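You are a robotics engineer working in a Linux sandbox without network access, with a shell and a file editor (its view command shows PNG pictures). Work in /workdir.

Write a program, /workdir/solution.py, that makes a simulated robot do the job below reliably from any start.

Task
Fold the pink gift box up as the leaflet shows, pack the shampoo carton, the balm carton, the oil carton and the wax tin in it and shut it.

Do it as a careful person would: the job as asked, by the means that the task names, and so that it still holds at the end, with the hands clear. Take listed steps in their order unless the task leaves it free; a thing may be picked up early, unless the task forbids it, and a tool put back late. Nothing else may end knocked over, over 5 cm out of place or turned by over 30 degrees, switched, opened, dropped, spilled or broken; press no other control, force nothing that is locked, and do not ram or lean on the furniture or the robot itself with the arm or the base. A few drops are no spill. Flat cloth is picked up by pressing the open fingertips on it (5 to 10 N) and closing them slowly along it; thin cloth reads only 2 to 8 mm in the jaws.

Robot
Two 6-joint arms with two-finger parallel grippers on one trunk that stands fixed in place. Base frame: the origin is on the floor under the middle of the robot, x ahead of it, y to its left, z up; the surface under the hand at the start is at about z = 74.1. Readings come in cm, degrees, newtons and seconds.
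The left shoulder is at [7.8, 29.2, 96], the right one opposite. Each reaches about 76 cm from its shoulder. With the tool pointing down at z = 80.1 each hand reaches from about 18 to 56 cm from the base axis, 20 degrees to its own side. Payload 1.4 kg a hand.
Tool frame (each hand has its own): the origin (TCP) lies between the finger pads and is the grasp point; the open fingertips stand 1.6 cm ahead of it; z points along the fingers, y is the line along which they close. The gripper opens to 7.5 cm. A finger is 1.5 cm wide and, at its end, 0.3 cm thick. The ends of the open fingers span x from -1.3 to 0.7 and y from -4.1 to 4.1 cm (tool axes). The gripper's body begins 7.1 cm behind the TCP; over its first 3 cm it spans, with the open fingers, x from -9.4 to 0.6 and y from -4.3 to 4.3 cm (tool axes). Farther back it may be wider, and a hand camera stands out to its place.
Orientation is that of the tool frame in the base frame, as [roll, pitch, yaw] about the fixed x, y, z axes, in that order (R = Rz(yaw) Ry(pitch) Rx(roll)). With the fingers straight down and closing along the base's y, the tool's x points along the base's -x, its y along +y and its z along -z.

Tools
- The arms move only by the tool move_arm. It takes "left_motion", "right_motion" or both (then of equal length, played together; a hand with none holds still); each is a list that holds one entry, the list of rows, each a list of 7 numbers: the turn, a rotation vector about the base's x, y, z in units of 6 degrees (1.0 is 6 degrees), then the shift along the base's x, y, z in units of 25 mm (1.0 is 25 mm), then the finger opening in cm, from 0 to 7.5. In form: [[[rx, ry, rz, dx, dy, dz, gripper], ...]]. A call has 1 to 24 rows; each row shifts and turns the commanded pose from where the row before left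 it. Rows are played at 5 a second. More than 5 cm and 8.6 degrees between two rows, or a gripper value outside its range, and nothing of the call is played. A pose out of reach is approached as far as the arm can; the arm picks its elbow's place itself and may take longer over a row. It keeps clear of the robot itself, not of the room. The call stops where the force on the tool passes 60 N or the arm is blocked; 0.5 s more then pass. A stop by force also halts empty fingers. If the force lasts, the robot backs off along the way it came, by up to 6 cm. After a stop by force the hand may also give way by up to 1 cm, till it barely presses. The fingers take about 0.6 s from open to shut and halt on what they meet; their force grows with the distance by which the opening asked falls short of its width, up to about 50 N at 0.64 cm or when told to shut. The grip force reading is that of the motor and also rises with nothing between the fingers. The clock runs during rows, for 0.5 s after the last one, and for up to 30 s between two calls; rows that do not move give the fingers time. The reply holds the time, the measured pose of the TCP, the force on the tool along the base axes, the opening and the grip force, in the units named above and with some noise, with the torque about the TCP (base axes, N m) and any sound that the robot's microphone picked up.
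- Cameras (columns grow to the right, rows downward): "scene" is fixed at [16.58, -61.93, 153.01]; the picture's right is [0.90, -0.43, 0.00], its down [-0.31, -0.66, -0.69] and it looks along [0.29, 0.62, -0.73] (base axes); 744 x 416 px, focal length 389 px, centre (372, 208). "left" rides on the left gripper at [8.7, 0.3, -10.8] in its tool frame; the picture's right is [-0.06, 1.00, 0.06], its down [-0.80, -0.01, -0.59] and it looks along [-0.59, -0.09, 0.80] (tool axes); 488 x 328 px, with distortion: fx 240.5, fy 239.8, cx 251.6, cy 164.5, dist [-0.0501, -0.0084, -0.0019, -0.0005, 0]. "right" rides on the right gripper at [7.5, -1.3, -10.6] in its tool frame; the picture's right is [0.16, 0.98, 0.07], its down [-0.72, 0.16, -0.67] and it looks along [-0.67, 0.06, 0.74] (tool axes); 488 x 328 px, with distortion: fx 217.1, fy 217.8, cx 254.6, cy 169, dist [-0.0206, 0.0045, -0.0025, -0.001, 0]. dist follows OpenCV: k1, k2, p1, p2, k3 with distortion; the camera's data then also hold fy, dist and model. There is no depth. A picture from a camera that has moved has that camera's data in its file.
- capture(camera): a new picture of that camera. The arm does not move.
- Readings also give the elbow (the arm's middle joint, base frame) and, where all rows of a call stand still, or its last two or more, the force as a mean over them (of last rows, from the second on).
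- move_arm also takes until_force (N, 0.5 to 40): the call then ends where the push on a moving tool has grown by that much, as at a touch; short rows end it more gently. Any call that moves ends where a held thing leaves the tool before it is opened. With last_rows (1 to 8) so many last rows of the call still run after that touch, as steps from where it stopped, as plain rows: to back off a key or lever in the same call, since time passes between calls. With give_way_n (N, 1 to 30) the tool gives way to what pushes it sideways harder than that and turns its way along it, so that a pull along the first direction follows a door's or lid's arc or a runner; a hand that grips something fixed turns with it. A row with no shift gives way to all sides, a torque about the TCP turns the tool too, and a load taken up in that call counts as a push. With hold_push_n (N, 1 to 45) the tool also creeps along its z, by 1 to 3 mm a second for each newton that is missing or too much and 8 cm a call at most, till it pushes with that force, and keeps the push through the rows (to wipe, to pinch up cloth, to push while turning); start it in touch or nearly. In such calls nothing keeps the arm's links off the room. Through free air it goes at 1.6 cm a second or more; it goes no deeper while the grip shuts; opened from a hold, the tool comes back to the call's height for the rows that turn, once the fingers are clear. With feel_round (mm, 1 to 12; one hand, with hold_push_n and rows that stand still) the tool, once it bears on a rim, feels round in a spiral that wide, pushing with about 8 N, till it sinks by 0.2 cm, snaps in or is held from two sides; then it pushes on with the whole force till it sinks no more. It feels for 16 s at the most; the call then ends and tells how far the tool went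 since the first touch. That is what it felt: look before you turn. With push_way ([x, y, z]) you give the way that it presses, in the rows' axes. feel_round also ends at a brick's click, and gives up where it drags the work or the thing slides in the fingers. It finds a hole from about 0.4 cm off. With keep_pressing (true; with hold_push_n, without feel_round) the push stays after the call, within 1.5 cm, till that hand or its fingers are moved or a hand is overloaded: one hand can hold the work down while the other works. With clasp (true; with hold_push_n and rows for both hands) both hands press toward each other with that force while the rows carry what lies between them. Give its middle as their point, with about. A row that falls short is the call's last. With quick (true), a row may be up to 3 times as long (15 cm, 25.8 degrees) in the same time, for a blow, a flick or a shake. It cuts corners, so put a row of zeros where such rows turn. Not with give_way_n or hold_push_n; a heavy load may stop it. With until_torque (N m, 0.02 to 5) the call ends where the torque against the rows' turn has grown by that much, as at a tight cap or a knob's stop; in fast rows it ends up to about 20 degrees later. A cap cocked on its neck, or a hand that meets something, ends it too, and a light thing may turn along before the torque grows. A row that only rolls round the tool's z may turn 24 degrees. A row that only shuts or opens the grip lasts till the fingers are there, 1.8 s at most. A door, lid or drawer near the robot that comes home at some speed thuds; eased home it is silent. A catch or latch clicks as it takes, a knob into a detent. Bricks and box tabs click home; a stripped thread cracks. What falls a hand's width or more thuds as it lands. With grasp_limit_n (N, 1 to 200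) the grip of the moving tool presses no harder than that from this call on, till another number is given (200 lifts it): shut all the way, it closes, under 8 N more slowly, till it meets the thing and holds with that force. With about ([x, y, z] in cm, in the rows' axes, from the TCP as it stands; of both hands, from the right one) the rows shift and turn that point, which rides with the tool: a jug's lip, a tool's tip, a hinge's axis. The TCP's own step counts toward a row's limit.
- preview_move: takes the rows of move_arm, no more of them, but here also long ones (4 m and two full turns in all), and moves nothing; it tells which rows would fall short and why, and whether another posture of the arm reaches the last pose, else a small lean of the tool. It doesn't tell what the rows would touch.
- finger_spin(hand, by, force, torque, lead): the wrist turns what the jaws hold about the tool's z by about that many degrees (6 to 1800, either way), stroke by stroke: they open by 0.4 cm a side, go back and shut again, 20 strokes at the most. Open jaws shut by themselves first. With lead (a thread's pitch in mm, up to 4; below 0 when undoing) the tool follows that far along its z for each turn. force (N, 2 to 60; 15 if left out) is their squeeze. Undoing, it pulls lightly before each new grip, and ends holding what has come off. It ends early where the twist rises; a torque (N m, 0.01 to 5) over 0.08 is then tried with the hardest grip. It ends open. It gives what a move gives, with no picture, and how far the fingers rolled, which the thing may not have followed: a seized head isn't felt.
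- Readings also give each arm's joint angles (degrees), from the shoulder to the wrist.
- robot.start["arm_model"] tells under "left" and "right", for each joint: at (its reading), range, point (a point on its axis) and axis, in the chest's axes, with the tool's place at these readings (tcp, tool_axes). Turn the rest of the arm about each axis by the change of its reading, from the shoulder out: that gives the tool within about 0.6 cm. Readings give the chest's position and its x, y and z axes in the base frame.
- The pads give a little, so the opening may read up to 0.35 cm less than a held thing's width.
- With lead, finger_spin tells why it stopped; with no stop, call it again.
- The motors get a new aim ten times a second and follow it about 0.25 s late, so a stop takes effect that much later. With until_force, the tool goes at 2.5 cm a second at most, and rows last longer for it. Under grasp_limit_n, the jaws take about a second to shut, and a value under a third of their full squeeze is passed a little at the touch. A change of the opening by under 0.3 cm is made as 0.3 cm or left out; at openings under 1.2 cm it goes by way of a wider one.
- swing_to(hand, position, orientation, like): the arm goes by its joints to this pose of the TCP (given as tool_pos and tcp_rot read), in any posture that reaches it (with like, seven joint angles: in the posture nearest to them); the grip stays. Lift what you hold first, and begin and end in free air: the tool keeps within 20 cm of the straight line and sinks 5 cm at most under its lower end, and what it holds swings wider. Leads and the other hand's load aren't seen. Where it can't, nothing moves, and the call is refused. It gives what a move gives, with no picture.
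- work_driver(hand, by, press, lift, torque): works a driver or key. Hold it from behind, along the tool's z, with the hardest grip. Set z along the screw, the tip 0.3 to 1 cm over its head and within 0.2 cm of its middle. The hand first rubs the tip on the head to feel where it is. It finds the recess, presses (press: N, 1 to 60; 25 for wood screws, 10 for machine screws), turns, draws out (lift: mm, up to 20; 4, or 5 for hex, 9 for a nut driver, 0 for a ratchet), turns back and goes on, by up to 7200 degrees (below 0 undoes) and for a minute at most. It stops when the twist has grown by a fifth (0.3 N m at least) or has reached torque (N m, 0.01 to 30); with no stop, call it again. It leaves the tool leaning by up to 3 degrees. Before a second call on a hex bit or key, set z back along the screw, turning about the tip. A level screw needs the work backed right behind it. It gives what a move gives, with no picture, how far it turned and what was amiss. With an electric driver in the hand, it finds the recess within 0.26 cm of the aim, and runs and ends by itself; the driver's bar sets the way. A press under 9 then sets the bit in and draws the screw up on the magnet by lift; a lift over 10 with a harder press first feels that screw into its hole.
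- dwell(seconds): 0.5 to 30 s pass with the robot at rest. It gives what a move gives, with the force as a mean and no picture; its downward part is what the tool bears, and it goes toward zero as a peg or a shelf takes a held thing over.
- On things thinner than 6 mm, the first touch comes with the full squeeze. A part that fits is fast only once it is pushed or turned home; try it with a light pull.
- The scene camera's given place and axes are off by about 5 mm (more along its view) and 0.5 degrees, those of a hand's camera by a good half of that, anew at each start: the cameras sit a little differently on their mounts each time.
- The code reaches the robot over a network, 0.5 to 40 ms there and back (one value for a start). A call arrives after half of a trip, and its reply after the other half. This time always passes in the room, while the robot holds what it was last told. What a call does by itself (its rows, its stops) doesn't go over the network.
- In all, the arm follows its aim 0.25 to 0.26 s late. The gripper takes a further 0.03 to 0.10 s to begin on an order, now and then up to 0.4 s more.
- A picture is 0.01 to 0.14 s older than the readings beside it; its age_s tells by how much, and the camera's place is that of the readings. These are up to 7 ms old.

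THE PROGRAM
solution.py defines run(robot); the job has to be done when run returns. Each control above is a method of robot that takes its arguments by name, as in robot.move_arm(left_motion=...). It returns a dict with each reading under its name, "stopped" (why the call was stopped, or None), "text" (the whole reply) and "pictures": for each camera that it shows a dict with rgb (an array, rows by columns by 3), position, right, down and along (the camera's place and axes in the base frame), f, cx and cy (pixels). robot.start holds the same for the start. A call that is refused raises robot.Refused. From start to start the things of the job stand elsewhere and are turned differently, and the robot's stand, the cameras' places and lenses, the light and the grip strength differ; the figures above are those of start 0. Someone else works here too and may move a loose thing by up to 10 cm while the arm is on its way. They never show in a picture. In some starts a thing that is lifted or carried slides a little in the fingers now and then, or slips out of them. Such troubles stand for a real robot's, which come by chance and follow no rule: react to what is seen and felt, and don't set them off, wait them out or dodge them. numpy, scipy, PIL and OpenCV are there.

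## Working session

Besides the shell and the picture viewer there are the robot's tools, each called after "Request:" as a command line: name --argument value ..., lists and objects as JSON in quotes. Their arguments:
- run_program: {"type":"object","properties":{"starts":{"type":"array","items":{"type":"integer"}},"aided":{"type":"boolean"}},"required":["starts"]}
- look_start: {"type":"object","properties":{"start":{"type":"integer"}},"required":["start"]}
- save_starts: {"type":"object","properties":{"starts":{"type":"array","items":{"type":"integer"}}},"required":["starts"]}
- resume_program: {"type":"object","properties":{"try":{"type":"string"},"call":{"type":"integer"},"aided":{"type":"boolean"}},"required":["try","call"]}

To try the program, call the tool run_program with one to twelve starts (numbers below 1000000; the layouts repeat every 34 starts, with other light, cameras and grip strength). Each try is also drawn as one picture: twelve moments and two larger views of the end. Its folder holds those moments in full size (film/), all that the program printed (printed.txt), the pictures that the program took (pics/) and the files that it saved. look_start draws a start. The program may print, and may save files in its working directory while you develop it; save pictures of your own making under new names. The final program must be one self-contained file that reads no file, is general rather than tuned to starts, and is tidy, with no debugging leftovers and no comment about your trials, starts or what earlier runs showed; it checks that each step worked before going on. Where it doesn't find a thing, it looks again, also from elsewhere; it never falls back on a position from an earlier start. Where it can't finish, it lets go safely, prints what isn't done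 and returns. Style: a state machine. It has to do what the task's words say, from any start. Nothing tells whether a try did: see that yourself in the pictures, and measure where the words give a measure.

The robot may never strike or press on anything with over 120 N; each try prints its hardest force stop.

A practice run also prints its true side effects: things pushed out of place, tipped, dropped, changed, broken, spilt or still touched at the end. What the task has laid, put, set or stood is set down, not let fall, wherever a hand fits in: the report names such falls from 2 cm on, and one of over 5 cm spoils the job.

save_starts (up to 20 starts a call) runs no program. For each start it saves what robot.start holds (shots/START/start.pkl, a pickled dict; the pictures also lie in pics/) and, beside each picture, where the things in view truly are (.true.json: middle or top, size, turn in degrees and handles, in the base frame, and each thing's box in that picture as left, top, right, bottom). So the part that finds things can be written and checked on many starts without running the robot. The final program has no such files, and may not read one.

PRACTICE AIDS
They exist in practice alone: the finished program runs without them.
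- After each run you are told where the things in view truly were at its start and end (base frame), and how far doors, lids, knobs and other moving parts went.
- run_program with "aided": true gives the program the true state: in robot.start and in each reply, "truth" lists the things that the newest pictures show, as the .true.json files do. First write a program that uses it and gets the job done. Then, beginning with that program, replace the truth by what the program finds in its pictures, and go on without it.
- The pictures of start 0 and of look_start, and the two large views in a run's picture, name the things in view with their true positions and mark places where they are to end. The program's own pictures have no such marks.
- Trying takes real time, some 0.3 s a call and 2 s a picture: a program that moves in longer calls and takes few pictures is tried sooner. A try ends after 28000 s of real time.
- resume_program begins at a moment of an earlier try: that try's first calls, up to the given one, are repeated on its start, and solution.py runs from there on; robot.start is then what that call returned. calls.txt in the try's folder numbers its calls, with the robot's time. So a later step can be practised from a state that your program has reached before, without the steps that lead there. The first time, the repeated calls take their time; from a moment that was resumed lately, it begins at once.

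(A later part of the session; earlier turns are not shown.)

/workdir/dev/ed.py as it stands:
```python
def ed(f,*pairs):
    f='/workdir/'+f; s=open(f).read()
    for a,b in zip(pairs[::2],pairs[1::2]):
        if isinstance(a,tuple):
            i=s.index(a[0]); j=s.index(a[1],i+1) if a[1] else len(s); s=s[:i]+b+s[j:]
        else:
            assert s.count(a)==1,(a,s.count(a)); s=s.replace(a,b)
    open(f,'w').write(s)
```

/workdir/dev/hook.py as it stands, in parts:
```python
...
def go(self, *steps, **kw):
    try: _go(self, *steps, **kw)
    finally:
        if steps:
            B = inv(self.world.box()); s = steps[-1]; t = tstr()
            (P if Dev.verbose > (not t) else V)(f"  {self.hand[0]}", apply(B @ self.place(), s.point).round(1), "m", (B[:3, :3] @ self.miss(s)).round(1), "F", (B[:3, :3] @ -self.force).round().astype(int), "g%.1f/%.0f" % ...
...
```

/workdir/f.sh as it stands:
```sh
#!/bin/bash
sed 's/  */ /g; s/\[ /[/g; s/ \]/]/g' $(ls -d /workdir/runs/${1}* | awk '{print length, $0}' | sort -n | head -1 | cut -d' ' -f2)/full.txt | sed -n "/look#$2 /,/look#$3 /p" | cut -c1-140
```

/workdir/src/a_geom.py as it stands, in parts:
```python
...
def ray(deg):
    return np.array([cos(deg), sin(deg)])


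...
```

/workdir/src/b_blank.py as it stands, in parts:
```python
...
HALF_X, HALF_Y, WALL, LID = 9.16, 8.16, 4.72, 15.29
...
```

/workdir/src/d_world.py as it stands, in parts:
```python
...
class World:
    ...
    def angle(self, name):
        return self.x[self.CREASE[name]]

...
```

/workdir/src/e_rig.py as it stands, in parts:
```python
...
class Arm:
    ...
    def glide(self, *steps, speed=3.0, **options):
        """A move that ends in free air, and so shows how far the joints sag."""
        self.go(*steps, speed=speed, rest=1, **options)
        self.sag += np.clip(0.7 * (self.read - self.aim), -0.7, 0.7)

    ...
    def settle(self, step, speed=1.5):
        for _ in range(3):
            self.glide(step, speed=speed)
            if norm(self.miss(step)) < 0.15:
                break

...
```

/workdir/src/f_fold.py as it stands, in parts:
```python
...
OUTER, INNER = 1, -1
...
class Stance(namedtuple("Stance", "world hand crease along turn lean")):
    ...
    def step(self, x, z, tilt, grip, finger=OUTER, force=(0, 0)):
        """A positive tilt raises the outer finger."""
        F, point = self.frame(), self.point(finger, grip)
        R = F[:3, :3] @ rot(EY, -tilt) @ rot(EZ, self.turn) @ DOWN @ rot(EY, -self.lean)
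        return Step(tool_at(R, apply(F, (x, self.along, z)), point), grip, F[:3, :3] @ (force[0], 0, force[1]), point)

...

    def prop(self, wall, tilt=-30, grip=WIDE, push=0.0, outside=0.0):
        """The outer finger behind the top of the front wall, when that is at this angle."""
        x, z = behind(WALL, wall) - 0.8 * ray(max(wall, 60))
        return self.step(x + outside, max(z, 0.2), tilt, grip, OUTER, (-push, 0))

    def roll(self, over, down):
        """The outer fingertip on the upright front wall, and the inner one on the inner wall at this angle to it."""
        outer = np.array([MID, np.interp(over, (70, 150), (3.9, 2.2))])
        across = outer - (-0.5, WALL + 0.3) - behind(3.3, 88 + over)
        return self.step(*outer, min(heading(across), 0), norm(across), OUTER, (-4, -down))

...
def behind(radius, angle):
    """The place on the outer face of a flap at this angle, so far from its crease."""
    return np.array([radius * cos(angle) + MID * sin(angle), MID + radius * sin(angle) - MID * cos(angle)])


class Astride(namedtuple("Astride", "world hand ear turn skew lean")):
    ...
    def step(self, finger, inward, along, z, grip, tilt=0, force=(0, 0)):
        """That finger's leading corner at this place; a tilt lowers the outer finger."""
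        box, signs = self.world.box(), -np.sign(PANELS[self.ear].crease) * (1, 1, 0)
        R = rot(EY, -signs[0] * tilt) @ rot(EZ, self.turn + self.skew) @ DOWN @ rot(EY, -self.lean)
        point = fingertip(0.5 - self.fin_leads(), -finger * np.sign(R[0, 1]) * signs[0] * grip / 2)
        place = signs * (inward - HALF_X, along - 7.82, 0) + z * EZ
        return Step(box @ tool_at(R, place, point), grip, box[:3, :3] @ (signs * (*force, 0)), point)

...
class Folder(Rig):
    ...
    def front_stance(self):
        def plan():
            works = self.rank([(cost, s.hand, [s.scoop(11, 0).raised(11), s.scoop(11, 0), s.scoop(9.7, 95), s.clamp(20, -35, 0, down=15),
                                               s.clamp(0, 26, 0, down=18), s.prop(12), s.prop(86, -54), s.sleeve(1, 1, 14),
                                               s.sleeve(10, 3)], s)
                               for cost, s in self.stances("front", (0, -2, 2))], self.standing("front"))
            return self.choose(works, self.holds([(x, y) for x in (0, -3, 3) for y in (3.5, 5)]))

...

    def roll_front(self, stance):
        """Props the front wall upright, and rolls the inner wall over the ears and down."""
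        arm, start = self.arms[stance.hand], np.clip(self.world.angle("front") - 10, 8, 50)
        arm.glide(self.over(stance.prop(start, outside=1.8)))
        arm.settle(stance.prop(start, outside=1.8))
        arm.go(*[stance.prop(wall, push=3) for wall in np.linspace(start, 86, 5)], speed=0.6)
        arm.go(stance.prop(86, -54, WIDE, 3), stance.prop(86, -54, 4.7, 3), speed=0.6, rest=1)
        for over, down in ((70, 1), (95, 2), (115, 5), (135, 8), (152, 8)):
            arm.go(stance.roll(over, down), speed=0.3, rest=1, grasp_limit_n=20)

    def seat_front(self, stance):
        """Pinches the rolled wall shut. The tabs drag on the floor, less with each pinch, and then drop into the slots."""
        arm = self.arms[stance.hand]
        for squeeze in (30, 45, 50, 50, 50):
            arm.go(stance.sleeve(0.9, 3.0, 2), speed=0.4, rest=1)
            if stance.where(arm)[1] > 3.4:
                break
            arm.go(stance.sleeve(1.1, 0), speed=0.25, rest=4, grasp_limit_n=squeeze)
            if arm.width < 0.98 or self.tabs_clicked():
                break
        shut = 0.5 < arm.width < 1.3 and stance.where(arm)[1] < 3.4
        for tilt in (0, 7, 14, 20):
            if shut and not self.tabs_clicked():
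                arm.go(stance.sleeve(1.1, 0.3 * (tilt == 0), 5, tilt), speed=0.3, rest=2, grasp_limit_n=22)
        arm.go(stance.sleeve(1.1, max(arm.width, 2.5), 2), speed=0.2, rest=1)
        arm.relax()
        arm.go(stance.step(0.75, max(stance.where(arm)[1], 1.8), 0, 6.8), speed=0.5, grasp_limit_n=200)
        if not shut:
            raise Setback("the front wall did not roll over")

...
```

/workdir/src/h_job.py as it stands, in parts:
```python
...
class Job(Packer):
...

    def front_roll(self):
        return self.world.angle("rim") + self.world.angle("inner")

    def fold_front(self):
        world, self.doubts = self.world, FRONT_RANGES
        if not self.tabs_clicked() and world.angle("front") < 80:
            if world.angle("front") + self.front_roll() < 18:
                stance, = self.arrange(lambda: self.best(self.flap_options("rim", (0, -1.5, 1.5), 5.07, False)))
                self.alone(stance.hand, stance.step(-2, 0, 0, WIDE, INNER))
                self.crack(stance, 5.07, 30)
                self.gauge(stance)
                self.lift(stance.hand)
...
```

```bash
cd /workdir && cat > /tmp/e.py <<'EOF'
exec(open('dev/ed.py').read())
ed('src/f_fold.py',
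('    def prop(self', '    def roll('), '''    def sweep(self, wall, over, push=0.0, outside=0.0):
        """The inner fingertip on the inner wall, at this angle to the front wall at that; the outer one trails low."""
        x, z = WALL * ray(wall) + 0.66 * ray(wall + 62) + behind(3.0, wall + over)
        return self.step(x + outside, max(z, 4.3), -42, 5.5, INNER, (-push, 0))

''',
'np.interp(over, (70, 150), (3.9, 2.2))', 'np.interp(over, (90, 150), (2.7, 2.0))',
's.prop(12), s.prop(86, -54)', 's.sweep(20, 55, 0, 2), s.sweep(84, 88, 3)',
('    def roll_front(', '    def seat_front('), '''    def roll_front(self, stance):
        """Pushes the front wall upright by the inner wall, and rolls that over the ears and down."""
        arm, wall, over = self.arms[stance.hand], min(self.world.angle("front"), 55), min(self.front_roll(), 95)
        arm.glide(self.over(stance.sweep(wall, over, outside=2.2)))
        arm.settle(stance.sweep(wall, over, outside=2.2))
        arm.go(stance.sweep(wall, over), *[stance.sweep(angle, 88, 2.5) for angle in np.linspace(max(wall + 12, 50), 84, 3)], speed=0.6)
        for over, down in ((95, 2), (115, 5), (135, 8), (152, 8)):
            arm.go(stance.roll(over, down), speed=0.3, rest=1, grasp_limit_n=20)

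    def front_roll(self):
        return self.world.angle("rim") + self.world.angle("inner")

''')
ed('src/h_job.py', ('    def front_roll(', '    def fold_front('), '')
EOF
python3 /tmp/e.py; ./f.sh 079_start10 55 56 | cut -c1-90| sed -n '3,7p;18,24p'; echo; ./f.sh 079_start11 53 54 | sed -n '/raise_lid/,$p'; ./f.sh 079_start11 58 59 | sed -n '/raise_lid/,$p' | head -7; ./f.sh 079_start12 51 52 | sed -n '/raise_lid/,$p'| head -7; echo; ./f.sh 079_start4 93 94 | sed -n '/raise_lid/,$p';  ./f.sh 079_start9 108 109 | sed -n '/raise_lid/,$p'
```

```text
 r [-0.3 -18.6 0.6] m [-0.3 -0. -0.] F [0 0 0] g3.0/0 
 r [-0.2 -18.6 0.5] m [-0.2 -0. -0.1] F [0 1 0] g3.0/0 
 r [-0.1 -18.7 0.6] m [-0.1 -0.1 -0.] F [0 0 2] g3.0/0 
 r [-0.1 -18.7 0.1] m [-0.1 0. 0.1] F [3 0 -4] g3.0/0 
 r [-0.2 -17.7 1.1] m [-0.2 -1. -0.2] F [0 7 1] g3.1/3 inner=3 rim=3 front=4
 r [0.2 -11.2 3.5] m [0.2 0. 0.2] F [-1 0 0] g2.5/0 
 r [0.2 -11.1 3.3] m [0.2 0.1 0.1] F [0 -1 0] g1.5/0 
 r [0.1 -11.1 3.3] m [0.1 0.1 0.1] F [0 0 0] g0.0/24 
 r [0.1 -13.3 1.5] m [0.1 -1.4 -1.1] F [-1 0 0] g0.0/23 
 r [0.2 -12.6 0.5] m [0.2 0. 0.1] F [1 0 0] g0.0/23 
 r [0.3 -12.7 0.5] m [0.3 -0.1 0.4] F [1 1 -18] g0.0/24 rim=15
 r [0.4 -10.7 4.] m [0.4 0. 0.2] F [1 1 1] g0.0/23 

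 raise_lid left back 0 -90 4 flap 32
 l [-0.1 34. 7.5] m [-0.1 -0. -0.] F [1 1 -1] g0.2/0 
 l [-0. 34. 0.6] m [-0. -0. -0.2] F [0 0 0] g0.2/0 
 l [-0.1 34. 0.5] m [-0.1 -0.1 -0.3] F [-1 0 1] g0.2/0 
 l [-0.1 33.9 0.6] m [-0.1 -0.2 -0.2] F [0 -1 1] g0.2/0 
 l [0. 34.1 0.5] m [0. 0. 0.2] F [2 0 -4] g0.2/0 
 l [0. 22.6 16.7] m [0. 0.2 0.4] F [-1 0 0] g0.2/0 
 l [0. 14.4 3.5] m [0. -0. 0.5] F [0 -1 -1] g0.2/0 
 l [0.1 6.2 7.8] m [0.1 -0.7 0.9] F [1 0 0] g0.2/0 
 look#54 c500 lrs 0.87 [0.1 -0.8 -0.2 -1.] lid:0/0 back:0/0
 raise_lid left back 0 -90 4 flap 32
 l [-0.3 33.9 7.5] m [-0.3 -0.2 -0.1] F [0 -1 0] g0.1/0 
 l [-0.1 34.2 0.9] m [-0.1 0.2 0.1] F [1 1 0] g0.1/0 
 l [-0.1 34.2 0.8] m [-0.1 0.1 0.] F [1 0 0] g0.1/0 
 l [-0.1 34.1 0.8] m [-0.1 0.1 0.] F [1 0 -1] g0.1/0 
 l [0.3 34.2 0.5] m [0.3 0.2 0.2] F [1 1 -4] g0.1/0 
 l [0.3 22.6 16.] m [0.3 0.2 -0.3] F [-1 -2 -1] g0.1/0 lid=17 back=33 flap=21
 raise_lid left back 0 -90 4 flap 32
 l [-0.2 34.2 7.6] m [-0.2 0.1 -0.] F [0 0 0] g0.2/0 
 l [0. 34.1 0.8] m [0. 0. -0.] F [0 0 0] g0.2/0 
 l [0. 34.2 0.4] m [0. 0. 0.1] F [-1 -2 -3] g0.2/0 
 l [0.1 22.3 16.1] m [0.1 -0.1 -0.1] F [0 0 -1] g0.2/0 
 l [0.2 14.3 3.2] m [0.2 -0.1 0.2] F [-1 0 1] g0.2/0 
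 l [0.2 5.8 7.7] m [0.2 -1.1 0.9] F [0 -1 -1] g0.2/0 

 raise_lid left back 0 -90 35 lid 28.2
 l [-0.3 30.3 7.5] m [-0.3 -0. -0.1] F [0 1 0] g0.3/0 
 l [1.2 31. 2.] m [1.2 0.7 1.2] F [2 -4 -3] g0.3/0 lid=-2 flap=30 box=39.3,-17.3,-9,t0
 l [1.3 31.2 1.5] m [1.3 0.9 0.7] F [1 -4 -5] g0.3/0 flap=23
 l [1.4 31.3 1.3] m [1.4 1. 0.5] F [0 -6 -4] g0.3/0 flap=18
 l [1.1 31.5 0.3] m [1.1 1.2 0.] F [0 -6 -8] g0.3/0 flap=4
 l [-0.9 19.4 12.9] m [-0.9 -0.5 -0.5] F [1 -3 -1] g0.2/0 lid=5 flap=126 box=38.7,-18.4,-6,t0
 l [-2.1 13.7 1.7] m [-2.1 -0.7 -1.3] F [0 0 -1] g0.2/0 back=5 lid=-1 flap=70
 l [-2.6 5.3 5.9] m [-2.6 -1.6 -0.9] F [1 -1 0] g0.2/0 
 look#94 c819 lrs 0.82 [-0.5 0.5 0.1 1.5] back:6/5 lid:-1/-1 flap:59/70
 raise_lid left back -2 -90 4 lid 28.2
 l [2.6 30. 8.] m [0.6 -0.3 0.4] F [0 0 0] g0.3/0 
 l [2.5 28.2 3.8] m [0.5 -2.1 3.] F [1 -2 -11] g0.3/3 flap=88
 l [2.5 28.2 3.8] m [0.5 -2.2 3.] F [1 -2 -12] g0.3/4 
 l [2.5 27.9 3.8] m [0.5 -2.4 3.] F [1 -2 -14] g0.3/4 flap=91
 l [2.4 27.5 3.8] m [0.4 -2.8 3.5] F [0 0 -18] g0.4/7 flap=98
 l [0.6 21.1 14.3] m [-1.4 1.1 -2.5] F [0 -3 -1] g0.3/0 flap=104 lid=8 box=42.2,-17.5,21,t0
 l [2.5 14.7 2.6] m [0.5 0.3 -0.5] F [-1 0 -3] g0.2/1 flap=126 lid=0 back=0 w+=72
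 l [1.3 7.8 4.5] m [-0.7 0.9 -2.3] F [0 -1 -1] g0.2/0 
 look#109 c939 lrs 0.77 [-0.6 1. 0.1 1.2] flap:59/126 lid:2/0 back:3/1 w+:92/76
```

```bash
cd /workdir && sed -n '/def expect/,$p' src/d_world.py | sed -n '1,200p' | awk '/def find_table/{exit} {print}'; cat dev/lk.py
```

```text
    def expect(self, name, angle, sd=0.1):
        i = self.CREASE[name]
        self.x[i], self.P[i, :], self.P[:, i] = angle, 0, 0
        self.P[i, i] = sd ** 2

    def loosen_box(self, shift, turn):
        self.P[self.PLACE, self.PLACE] += shift ** 2, shift ** 2, turn ** 2

    def arm_moved(self, hand, degrees, load):
        i, keep = self.PLAY[hand], 0.95 * np.exp(-degrees / 40)
        self.x[i] *= keep
        self.P[i, :] *= keep
        self.P[:, i] *= keep
        self.P[i, i] += (1 - keep ** 2) * (self.PLAY_SD + 0.06 * abs(load)) ** 2

    def measure(self, J, miss, sd):
        gain = self.P @ J.T @ np.linalg.inv(J @ self.P @ J.T + np.eye(len(J)) * sd ** 2)
        self.x = self.x + gain @ miss
        self.P = self.P - gain @ J @ self.P

    def find_box(self, views, yaws):
        """Puts the box where its shape best covers the pink in the views; tells how well it does (1 at best)."""
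        maps, best = [], (-np.inf,)
        for view in views:
            px, seen = view.table_pixels(self.eye(view), self.x[2])
            maps.append(np.float32(seen * (2.0 * sample(view.tinted(PINK), px) - 1)))
        share = 1 / np.maximum(np.sum(np.abs(maps), 0), 1)
        for yaw in yaws:
            poses, score = self.poses(np.r_[self.x[:3], yaw, self.x[4:]]), 0
            for view, evidence in zip(views, maps):
                eye, shape = self.eye(view)[:3, 3] - self.x[:3], np.zeros((145, 145), np.float32)
                for name, T in poses.items():
                    rays = apply(T, np.insert(PANELS[name].outline, 2, MID, 1)) - self.x[:3] - eye
                    shadow = eye[:2] - rays[:, :2] * eye[2] / np.minimum(rays[:, 2:], -1)
                    cv2.fillPoly(shape, [np.rint(shadow / CELL + 72).astype(np.int32)], 1)
                rim = cv2.dilate(shape, np.ones((9, 9))) - shape
                score = score + cv2.filter2D(evidence * share, -1, 0.5 * (shape / shape.sum() - rim / rim.sum()),
                                             borderType=cv2.BORDER_CONSTANT)
            best = max(best, (score.max(), *GRID.reshape(-1, 3)[score.argmax(), :2], yaw))
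        self.x[self.PLACE] = best[1:]
        self.loosen_box(1.5, 4)
        return best[0]

exec(open('/workdir/dev/t2.py').read())
def looks(run): return pickle.load(open(sorted(glob.glob(f'/workdir/runs/{run}*/looks.pkl'))[-1],'rb'))
def wof(l,after=True):
    W=World(l['mounts']);W.x=(l['x1'] if after else l['x']).copy();W.P=l['P'].copy();return W
if __name__=="__main__" and len(sys.argv)>2:
    L=looks(sys.argv[1]);ims=[]
    for a in sys.argv[2:]:
        i=int(a.rstrip('lrsp'));cams=a[len(str(i)):]
        for d in L[i]['views']:
            if d['camera'][0] in cams or not cams.strip('p'):
                v=unslim(d);im=v.rgb.astype(np.uint8) if 'p' in cams else draw(wof(L[i]),v)
                if v.camera=='scene':
                    c=v.project(v.T,L[i]['x'][:3]+(0,4,3)).astype(int);x0=int(np.clip(c[0]-122,0,744-244));y0=int(np.clip(c[1]-82,0,416-164))
                    im=cv2.resize(v.rgb.astype(np.uint8),None,fx=2,fy=2,interpolation=cv2.INTER_CUBIC) if 'p' in cams else draw(wof(L[i]),v,scale=2);im=im[2*y0:2*y0+328,2*x0:2*x0+488]
                ims.append(lab(im,f'{i}{v.camera[0]}'))
    mont(ims,3)
```

```bash
cd /workdir && grep -n "def " src/d_world.py && sed -n '/def observe/,$p' src/d_world.py && python3 dev/lk.py 079_start1 12 && cp v/a.png v/a1.png && python3 dev/lk.py 079_start0 13 && python3 -c "
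import cv2,numpy as np
a,b=cv2.imread('v/a1.png'),cv2.imread('v/a.png');cv2.imwrite('v/a.png',np.vstack([a,b]))"
```

```text
16:    def __init__(self, mounts):
31:    def box(self, x=None):
36:    def box_at(self, place):
45:    def angle(self, name):
48:    def poses(self, x=None, changes=()):
52:    def joint_error(self, hand, q, x=None):
59:    def eye(self, view, x=None):
69:    def expect(self, name, angle, sd=0.1):
74:    def loosen_box(self, shift, turn):
77:    def arm_moved(self, hand, degrees, load):
84:    def measure(self, J, miss, sd):
89:    def find_box(self, views, yaws):
112:    def find_table(self, views):
133:    def sight_fingers(self, view, grip):
137:            def corners(six):
157:    def edge_jacobian(self, view, x, eye, poses, edges):
164:        def turned(axes, points):
181:    def fit(self, views, start, skip=()):
210:    def support(self, views, x, slack=1.5):
221:    def merits(self, views, x, guesses, slack):
232:    def scan(self, views, x, doubts):
242:    def observe(self, views, doubts):
259:    def pin(self, view, doubts):
265:    def update(self, views, doubts):
    def observe(self, views, doubts):
        """Takes in the views, and tells what share of the box's outline they bear out."""
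        creases = [i for i in self.CREASE.values() if self.P[i, i] > 0.02]
        self.P[creases, creases] += 4
        best, fits = self.fit(views, self.x, doubts), []
        if doubts:
            for guess in self.scan(views, best[0], doubts):
                start = self.x.copy()
                for name, angle in guess.items():
                    self.expect(name, self.angle(name), 2 + len(guess))
                    start[self.CREASE[name]] = angle
                fits.append(self.fit(views, start))
            best = max(fits, key=lambda fit: self.merits(views, fit[0], [{}], 1.5)[0])
        self.x, self.P = best
        hit, due = self.support(views, self.x)
        return hit.sum() / (due.sum() + 1)

    def pin(self, view, doubts):
        """Takes in a view but for the doubtful creases, and ties it to the box, so that it can tell of them later."""
        self.x, self.P = self.fit([view], self.x, doubts)
        view.T, view.camera = inv(self.box()) @ self.eye(view), "pinned"
        return view

    def update(self, views, doubts):
        """Like observe, but searches for the box anew if it is not where it was."""
        before = self.x.copy(), self.P.copy()
        share = self.observe(views, doubts)
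        if share < 0.6 and len(views) > 1:
            first, (self.x, self.P) = (self.x, self.P), before
            self.find_box(views, self.x[3] + np.arange(-45, 46, 3))
            again = self.observe(views, doubts)
            if again > share + 0.1:
                return again
            self.x, self.P = first
        return share
```

View /workdir/v/a.png

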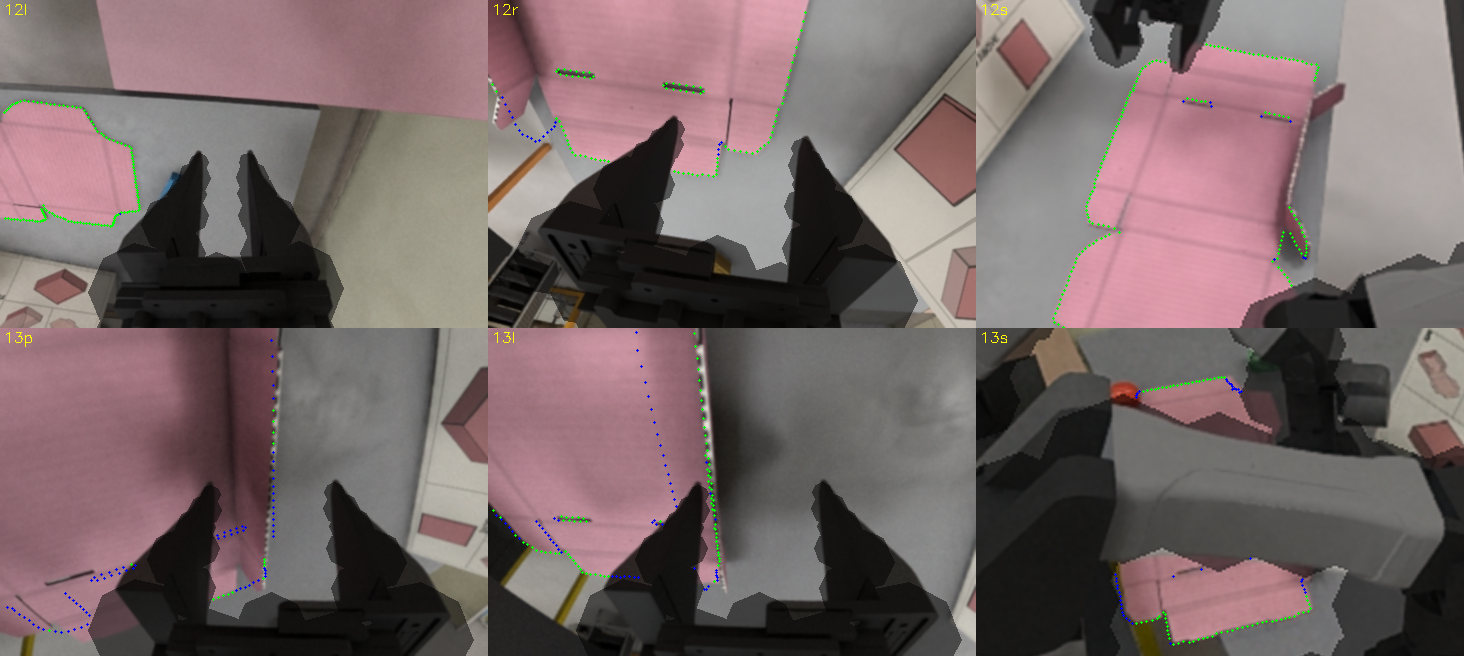

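```bash
cd /workdir && sed -n '181,241p' src/d_world.py && sed -n '/def edges\|def outline/,$p' src/c_view.py | head -110; sed -i "s|sorted(glob.glob(f'/workdir/runs/{run}\*/looks.pkl'))\[-1\]|min(glob.glob(f'/workdir/runs/{run}*/looks.pkl'),key=len)|" dev/lk.py; grep -n "def " src/c_view.py; ls dev/vs*; cat dev/vs5.py 2>/dev/null | head -30
```

```text
    def fit(self, views, start, skip=()):
        """The estimate and its covariance that best match the edges in these views, but for the skipped panels."""
        counts = ~CARRIES[[NAMES.index(names.split("&")[0]) for names in skip]].any(0)
        x, prior = start.copy(), np.linalg.inv(self.P)
        H = prior
        for share in (1, 0.65, 0.4, 0.25, 0.14, 0.07, 0, 0):
            poses, parts = self.poses(x), []
            for view in views:
                eye = self.eye(view, x)
                edges = visible_edges(view, eye, poses)
                if len(edges.px) < 8:
                    continue
                J = self.edge_jacobian(view, x, eye, poses, edges)
                reach = np.maximum(1.5, share * np.minimum(1.5 * np.sqrt(((J @ self.P) * J).sum(1)), 24))
                miss, found = find_edges(view, edges, reach)
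                parts.append((J, miss, reach, found * counts[edges.panel] * np.minimum(edges.length / 12, 0.7)))
            if not parts:
                break
            J, miss, reach, weight = map(np.concatenate, zip(*parts))
            step = np.zeros(len(x))
            for narrow in (1, 0.7, 0.5):
                w = weight / (1 + ((miss - J @ step) / (narrow * reach + 0.5)) ** 2) ** 2
                w /= np.maximum(1, 0.3 * reach) ** 2
                H = prior + J.T @ (J * w[:, None])
                step = np.linalg.solve(H, J.T @ (w * miss) - prior @ (x - start))
            x += step
        P = np.linalg.inv(H)
        return x, (P + P.T) / 2

    def support(self, views, x, slack=1.5):
        """For each panel: the length of its edges (pixels) that the views bear out, and the length they should."""
        poses, hit, due = self.poses(x), np.zeros(len(NAMES)), np.zeros(len(NAMES))
        for view in views:
            edges = visible_edges(view, self.eye(view, x), poses)
            if len(edges.px):
                miss, found = find_edges(view, edges, slack)
                hit += np.bincount(edges.panel, edges.length * found * np.exp(-0.5 * (miss / slack) ** 2), len(NAMES))
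                due += np.bincount(edges.panel, edges.length, len(NAMES))
        return hit, due

    def merits(self, views, x, guesses, slack):
        """How well the views bear out each guess at the creases. The edges are looked at for the likelier ones only."""
        guesses = np.array([[guess.get(name, x[i]) for name, i in self.CREASE.items()] for guess in guesses])
        xs = [np.r_[x[:4], guess, x[18:]] for guess in guesses]
        foldings, merits = [self.poses(guess) for guess in xs], np.full(len(xs), -np.inf)
        areas = sum(likeness(view, self.eye(view, x), foldings) for view in views) - 0.25 * abs(guesses - self.x[4:18]).sum(1)
        for k in np.argsort(-areas)[:40]:
            hit, due = self.support(views, xs[k], slack)
            merits[k] = areas[k] + (hit - 0.4 * due).sum()
        return merits

    def scan(self, views, x, doubts):
        """The best few guesses at the doubtful creases, each within its range."""
        grid = np.array(list(itertools.product(*[np.arange(low, high + 1, 2 + len(doubts)) for low, high in doubts.values()])))
        guesses = [{name: angle for names, angle in zip(doubts, row) for name in names.split("&")} for row in grid]
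        merits = self.merits(views, x, guesses, 2.5)
        for _ in range(3):
            best = merits.argmax()
            merits[abs(grid - grid[best]).max(1) < 13] = -np.inf
            yield guesses[best]

12:def sample(image, px):
20:    def __init__(self, camera, picture, gains=1):
35:    def lens(self, P):
47:    def project(self, eye, points):
50:    def rays(self, eye, px):
55:    def on_plane(self, eye, px, z):
60:    def tinted(self, tint):
66:    def table_pixels(self, eye, z):
72:    def grey_gains(self, eye, z):
80:    def shows(self, px):
85:    def hide_balls(self, eye, places, radii):
92:    def hide(self, px):
96:def likeness(view, eye, foldings):
118:def visible_edges(view, eye, poses):
140:def find_edges(view, edges, reach):
dev/vs.py
dev/vs2.py
dev/vs3.py
dev/vs4.py
dev/vs5.py
exec(open('/workdir/dev/vs.py').read().split("\nif __name__")[0].replace('split("if __name__")','split("\\nif __name__")'))
D={L['id']:L for L in pickle.load(open('/workdir/v/doubts.pkl','rb'))};ims=[]
for a in sys.argv[1:]:
    r,s,i,c=a.split(',');L=D[(f'{r}_start{s}',int(i))];W=wof(L);views=[unslim(v) for v in L['views']]
    for n in "&".join(L['doubts']).split("&"): W.expect(n,L['ang'].get(n,0),.3)
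    W.x=W.fit(views,W.x)[0]
    for v in views:
        if v.camera[0] in c:
            m=v.rgb.astype(np.uint8).copy();m[v.tinted(PINK)==0]//=3;m[v.free==0]=(0,0,90)
            ims+=[lab(draw(W,v),a),m]
mont(ims,4)
```

```bash
cd /workdir && sed -n '20,34p;96,160p' src/c_view.py; cat dev/vs.py
```

```text
    def __init__(self, camera, picture, gains=1):
        self.camera = camera
        self.rgb = cv2.GaussianBlur(np.float32(np.asarray(picture["rgb"], float) * gains), (0, 0), 0.7)
        self.size = np.array(self.rgb.shape[1::-1])
        u, _, vt = np.linalg.svd(np.column_stack([picture["right"], picture["down"], picture["along"]]))
        self.T = pose(u @ vt, picture["position"])
        self.f = np.array([picture["f"], picture.get("fy") or picture["f"]], float)
        self.centre = np.array([picture["cx"], picture["cy"]], float) - 0.5
        self.dist = np.zeros(5) if picture.get("dist") is None else np.asarray(picture["dist"], float)
        red, green, blue = cv2.split(self.rgb)
        self.pink = red - green - np.maximum(0, green - blue)
        self.bright = self.rgb.max(2)
        self.free = np.ones(self.pink.shape, np.uint8)
        self.read = self.bend = None

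def likeness(view, eye, foldings):
    """For each folding of the box: how well its panels cover the pink, each with one shade."""
    pitch = 2 if view.camera == "scene" else 5
    px = np.mgrid[:view.size[0]:pitch, :view.size[1]:pitch].reshape(2, -1).T
    rays, middle = view.rays(eye, px), apply(foldings[0]["floor"], (0, 7, 4)) - eye[:3, 3]
    near = view.shows(px) & (norm(np.cross(rays, middle)) < 28 * norm(rays))
    (columns, rows), targets = px[near].T, eye[:3, 3] + rays[near]
    pink, shade = view.tinted(PINK)[rows, columns], 1.5 * np.log(view.bright[rows, columns] + 10)
    moving = [name for name in NAMES if name == "floor" or not np.allclose(foldings[0][name], foldings[-1][name])]
    depths, scores = np.vstack([hits(foldings[0], eye[:3, 3], targets), np.full(len(pink), 1e3)]), []
    for poses in foldings:
        depths[[NAMES.index(name) for name in moving]] = hits({name: poses[name] for name in moving}, eye[:3, 3], targets)
        seen = depths.argmin(0)
        shades = np.bincount(seen, shade * pink) / np.maximum(np.bincount(seen, pink), 1)
        misfit = np.where(seen < len(NAMES), np.where(pink, np.minimum((shade - shades[seen]) ** 2, 0.7), 1), pink)
        scores.append(-0.6 * pitch * misfit.sum())
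    return np.array(scores)


Edges = namedtuple("Edges", "panel place px normal length")


def visible_edges(view, eye, poses):
    """The edge samples at which this view should show pink giving way to something else."""
    T = np.array([poses[name] for name in NAMES])[EDGE_PANEL]
    R, origin = T[:, :3, :3], eye[:3, 3]
    middle = np.einsum("nij,nj->ni", R, EDGE_PLACE) + T[:, :3, 3]
    out = np.einsum("nij,nj->ni", R, EDGE_OUT)
    facing = ((origin - middle) * R[:, :, 2]).sum(1) / norm(origin - middle)
    face = R[:, :, 2] * np.sign(facing)[:, None]
    place = middle + MID * face
    px = view.project(eye, place)
    along = view.project(eye, place + 0.6 * np.cross(face, out)) - px
    length = norm(along) + 1e-6
    normal = along[:, ::-1] * (-1, 1) / length[:, None]
    depth = apply(inv(eye), place)[:, 2]
    k = np.flatnonzero((depth > 3) & (abs(facing) > 0.12) & view.shows(px))
    k = k[(1 - hits(poses, origin, place[k]).min(0)) * depth[k] < 0.3]
    beyond = place[k] + (2.5 * depth[k] / view.f[0])[:, None] * normal[k] @ eye[:3, :2].T
    cut_width = ((view.project(eye, place[k] - BOARD * face[k]) - px[k]) * normal[k]).sum(1)
    k = k[np.isinf(hits(poses, origin, beyond)).all(0) | (EDGE_CUT[k] & (cut_width > 1.4))]
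    return Edges(EDGE_PANEL[k], place[k], px[k], normal[k], length[k])


def find_edges(view, edges, reach):
    """How far along each normal the nearest drop in pink lies (pixels), and whether there is one."""
    far = int(2 * np.max(reach)) + 4
    steps = np.arange(-far, far + 1)
    lines = edges.px[:, None] + steps[None, :, None] * edges.normal[:, None]
    pink = sample(view.pink, lines)
    level = max(np.percentile(pink.max(1), 65), 15)
    pink = np.minimum(pink, 1.3 * level) / level
    drop = pink[:, :-2] - pink[:, 2:]
    score = drop * view.shows(lines[:, 1:-1]) * np.exp(-0.5 * (steps[1:-1] / (np.reshape(reach, (-1, 1)) + 1)) ** 2)
    score[:, 1:-1] *= (drop[:, 1:-1] >= drop[:, 2:]) & (drop[:, 1:-1] >= drop[:, :-2]) & (drop[:, 1:-1] > 0.17)
    i, j = np.arange(len(drop)), score[:, 2:-2].argmax(1) + 2
    a, b, c = drop[i, j - 1], drop[i, j], drop[i, j + 1]
    return steps[j + 1] + np.clip(0.5 * (c - a) / np.maximum(2 * b - a - c, 1e-3), -0.5, 0.5), score[i, j] > 0
exec(open('/workdir/dev/lk.py').read().split("if __name__")[0])
import time
def keyerr(W,ang,names):
    if 'rim' in names: return [W('front')-ang.get('front',0), W('front')+W('rim')+W('inner')-sum(ang.get(n,0) for n in ('front','rim','inner'))]
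    if 'back' in names: return [W('back')-ang.get('back',0), W('back')+W('lid')-ang.get('back',0)-ang.get('lid',0)]
    return [W(n)-ang.get(n,0) for n in names]
if __name__=='__main__':
    out=[]
    for d in sorted(glob.glob('/workdir/runs/0[5-9][0-9]*')):
        if d.split('/')[-1][:3]<'055' or not os.path.exists(d+'/looks.pkl'): continue
        Ls=pickle.load(open(d+'/looks.pkl','rb'));bad=[];n=0
        for i,L in enumerate(Ls):
            if not L['doubts']: continue
            n+=1;e=keyerr(lambda k:L['x1'][World.CREASE[k]],L['ang'],list(L['doubts']))
            L.pop('ck',None);L['id']=(d.split('/')[-1],i);L['err']=max(map(abs,e));out.append(L)
            if L['err']>14: bad.append(f"{i}:{list(L['doubts'])[0][:7]}{np.round(e).astype(int).tolist()}".replace(' ',''))
        print(d.split('/')[-1],n,*bad)
    pickle.dump(out,open('/workdir/v/doubts.pkl','wb'))
```

```bash
cd /workdir && sed -n '1,30p;52,68p;157,180p' src/d_world.py; sed -n '/^def slim/,/^def snap/p' dev/hook.py; grep -n -A6 "def unslim" dev/t2.py; sed -n '/^def blank_edges\|^def edge_samples/,/^def [a-z]*(/p' src/b_blank.py | head -30; cat dev/vs2.py
```

```text
# ---------------------------------------------------------------- what is known

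class World:
    """A Kalman filter over the box's pose, its crease angles, and the errors of the arms and cameras."""

    BOX = np.arange(4)                                  # x, y, table height, yaw
    PLACE = np.array([0, 1, 3])
    CREASE = {name: 3 + i for i, name in enumerate(NAMES) if i}
    OFFSET = {"left": np.arange(18, 24), "right": np.arange(24, 30)}
    PLAY = {"left": np.arange(30, 36), "right": np.arange(36, 42)}
    MOUNT = {"left": np.arange(42, 48), "right": np.arange(48, 54), "scene": np.arange(54, 60)}
    PLAY_SD = np.array([0.2, 0.2, 0.22, 0.3, 0.3, 0.25])

    def __init__(self, mounts):
        self.mounts = mounts
        self.x = np.zeros(60)
        self.x[2] = 74.0
        sd = np.full(60, 0.1)
        sd[self.BOX] = 2, 2, 0.9, 4
        sd[self.MOUNT["scene"]] = 0.5, 0.5, 0.9, 0.5, 0.5, 0.5
        for hand in HANDS:
            sd[self.OFFSET[hand]] = 1.0, 1.3, 1.8, 2.8, 2.2, 2.5
            sd[self.PLAY[hand]] = self.PLAY_SD
            sd[self.MOUNT[hand]] = 0.25, 0.25, 0.4, 0.3, 0.3, 0.3
        self.P = np.diag(sd ** 2)
        self.table, self.depth = pose(p=(20, 0, 0)), 40.0   # the table's near edge, and how far it is free behind that
        self.goods, self.packed = {}, {}                    # loose goods in the base frame, packed ones in the box's

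    def joint_error(self, hand, q, x=None):
        """By how much the unloaded joints truly differ from their readings."""
        x = self.x if x is None else x
        error = x[self.OFFSET[hand]] + x[self.PLAY[hand]]
        error[3] -= 0.9 * sin(q[1] + q[2] + q[3] - 180)
        return error

    def eye(self, view, x=None):
        x = self.x if x is None else x
        T = view.T
        if view.camera == "pinned":
            return self.box(x) @ T
        if view.camera in HANDS:
            q = view.read + view.bend + self.joint_error(view.camera, view.read, x)
            T = fk(view.camera, q) @ self.mounts[view.camera]
        return T @ nudge(x[self.MOUNT[view.camera]])

    def edge_jacobian(self, view, x, eye, poses, edges):
        """How each edge sample moves along its normal with each unknown."""
        local = apply(inv(eye), edges.place)
        grad_local = np.stack([((view.lens(local + 0.01 * u) - edges.px) * edges.normal).sum(1) / 0.01
                               for u in np.eye(3)], 1)
        grad = grad_local @ eye[:3, :3].T

        def turned(axes, points):
            return RAD * (np.cross(edges.place, grad) @ axes.T - grad @ np.cross(axes, points).T)

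        J = np.zeros((len(grad), len(x)))
        axes = np.array([EZ] + [poses[name][:3, :3] @ PANELS[name].axis for name in NAMES[1:]])
        points = np.array([apply(poses[name], PANELS[name].crease) for name in NAMES])
        J[:, 3:18] = turned(axes, points) * CARRIES[:, edges.panel].T
        if view.camera == "pinned":
            J[:, 3] = 0
            return J
        J[:, :3] = grad
        J[:, self.MOUNT[view.camera]] = -np.hstack([grad_local, RAD * np.cross(local, grad_local)])
        if view.camera in HANDS:
            arm = -turned(*joint_axes(view.camera, view.read + self.joint_error(view.camera, view.read, x)))
            J[:, self.OFFSET[view.camera]] = J[:, self.PLAY[view.camera]] = arm
        return J

def slim(v):
    return dict(camera=v.camera, T=v.T, pic=v.pic, free=np.packbits(v.free), read=v.read, bend=v.bend)
_vi = View.__init__
def vi(self, camera, picture, gains=1):
    _vi(self, camera, picture, gains); self.pic = dict(picture, gains=gains); self.pic["rgb"] = cv2.imencode(".png", np.asarray(picture["rgb"], np.uint8))[1]
View.__init__ = vi
def look(self, cameras=(*HANDS, "scene"), doubts=None, earlier=()):
    W = self.world; x0, P0 = W.x.copy(), W.P.copy()
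    views = _look(self, cameras, doubts, earlier)
    if Dev.keep: Dev.looks.append(dict(views=[slim(v) for v in (*earlier, *views)], ck=pickle.dumps(snap(self)), x=x0, P=P0, x1=W.x.copy(), doubts=doubts, ang=dict(Dev.ang), box=Dev.box, things=dict(Dev.things), mounts=W.mounts, call=Dev.calls))
    hit, due = W.support(views, W.x)
    bad = {n: (round(W.angle(n)), round(a)) for n, a in Dev.ang.items() if abs(W.angle(n) - a) > 5 + 12 * (a < 0) or n in "&".join(doubts or {}).split("&")}
    e = W.x[:4] - [*Dev.box["centre"][:2], Dev.box["foot_top_z"][0], Dev.box["yaw"]] if Dev.box else W.x[:4]
    loud = bad or Dev.verbose > 1 or abs(e[:3]).max() > 2.5 or hit.sum() < 0.5 * due.sum()
    (P if loud else V)(f" look#{len(Dev.looks)-1} c{Dev.calls}", "".join(c[0] for c in cameras), "%.2f" % (hit.sum() / (due.sum() + 1)), e.round(1), " ".join(f"{AB[n]}:{a}/{b}" for n, (a, b) in bad.items()))
    if Dev.cheat:
        for n, (a, b) in bad.items():
            if abs(a - b) > 6: W.expect(n, b, 2)
    return views
Rig.look = look
def snap(rig):
20:def unslim(d):
21-    p=dict(d['pic']);p['rgb']=cv2.imdecode(p['rgb'],1);v=View(d['camera'],p,p.get('gains',1));v.read,v.bend,v.T=d['read'],d['bend'],d.get('T',v.T)
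22-    v.free=np.unpackbits(d['free'])[:v.free.size].reshape(v.free.shape);return v
def edge_samples(step=0.6):
    """Points along all panel edges: panel number, place, outward direction, and whether the edge is a cut one."""
    rows = []
    for i, name in enumerate(NAMES):
        for loop in [PANELS[name].outline] + (SLOTS if name == "floor" else []):
            for a, b in zip(loop, np.roll(loop, -1, 0)):
                n, out = int(round(norm(b - a) / step)), unit(b - a)[::-1] * (1, -1)
                for k in range(n):
                    p = a + (b - a) * (k + 0.5) / n
                    rows.append((i, *p, MID, *out, 0, panel_at(p + 0.09 * out) < 0))
    rows = np.array(rows)
    return rows[:, 0].astype(int), rows[:, 1:4], rows[:, 4:7], rows[:, 7] > 0


EDGE_PANEL, EDGE_PLACE, EDGE_OUT, EDGE_CUT = edge_samples()


def folded(box, angles):
exec(open('/workdir/dev/vs.py').read().split("if __name__")[0].replace('.split("if __name__")[0])','')) if 0 else None
exec(open('/workdir/dev/vs.py').read().split("\nif __name__")[0])
D=pickle.load(open('/workdir/v/doubts.pkl','rb'))
for L in D:
    if L['err']>14 and L['id'][0]>'06':
        W=World(L['mounts']);W.x,W.P=L['x'].copy(),L['P'].copy();views=[unslim(v) for v in L['views']]
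        x=L['x1'].copy();W.x=x.copy()
        for n in L['doubts']: W.expect(n,L['ang'].get(n,0),1)
        xt=W.fit(views,W.x)[0];k=CARRIES[[NAMES.index(n) for n in L['doubts']]].any(0)
        f=lambda x:"%d (%d/%d)"%(W.merit(views,x),*[a[k].sum() for a in W.support(views,x)])
        print(L['id'],list(L['doubts'])[0],''.join(v.camera[0] for v in views),'got',f(x),'truth',f(xt))
```

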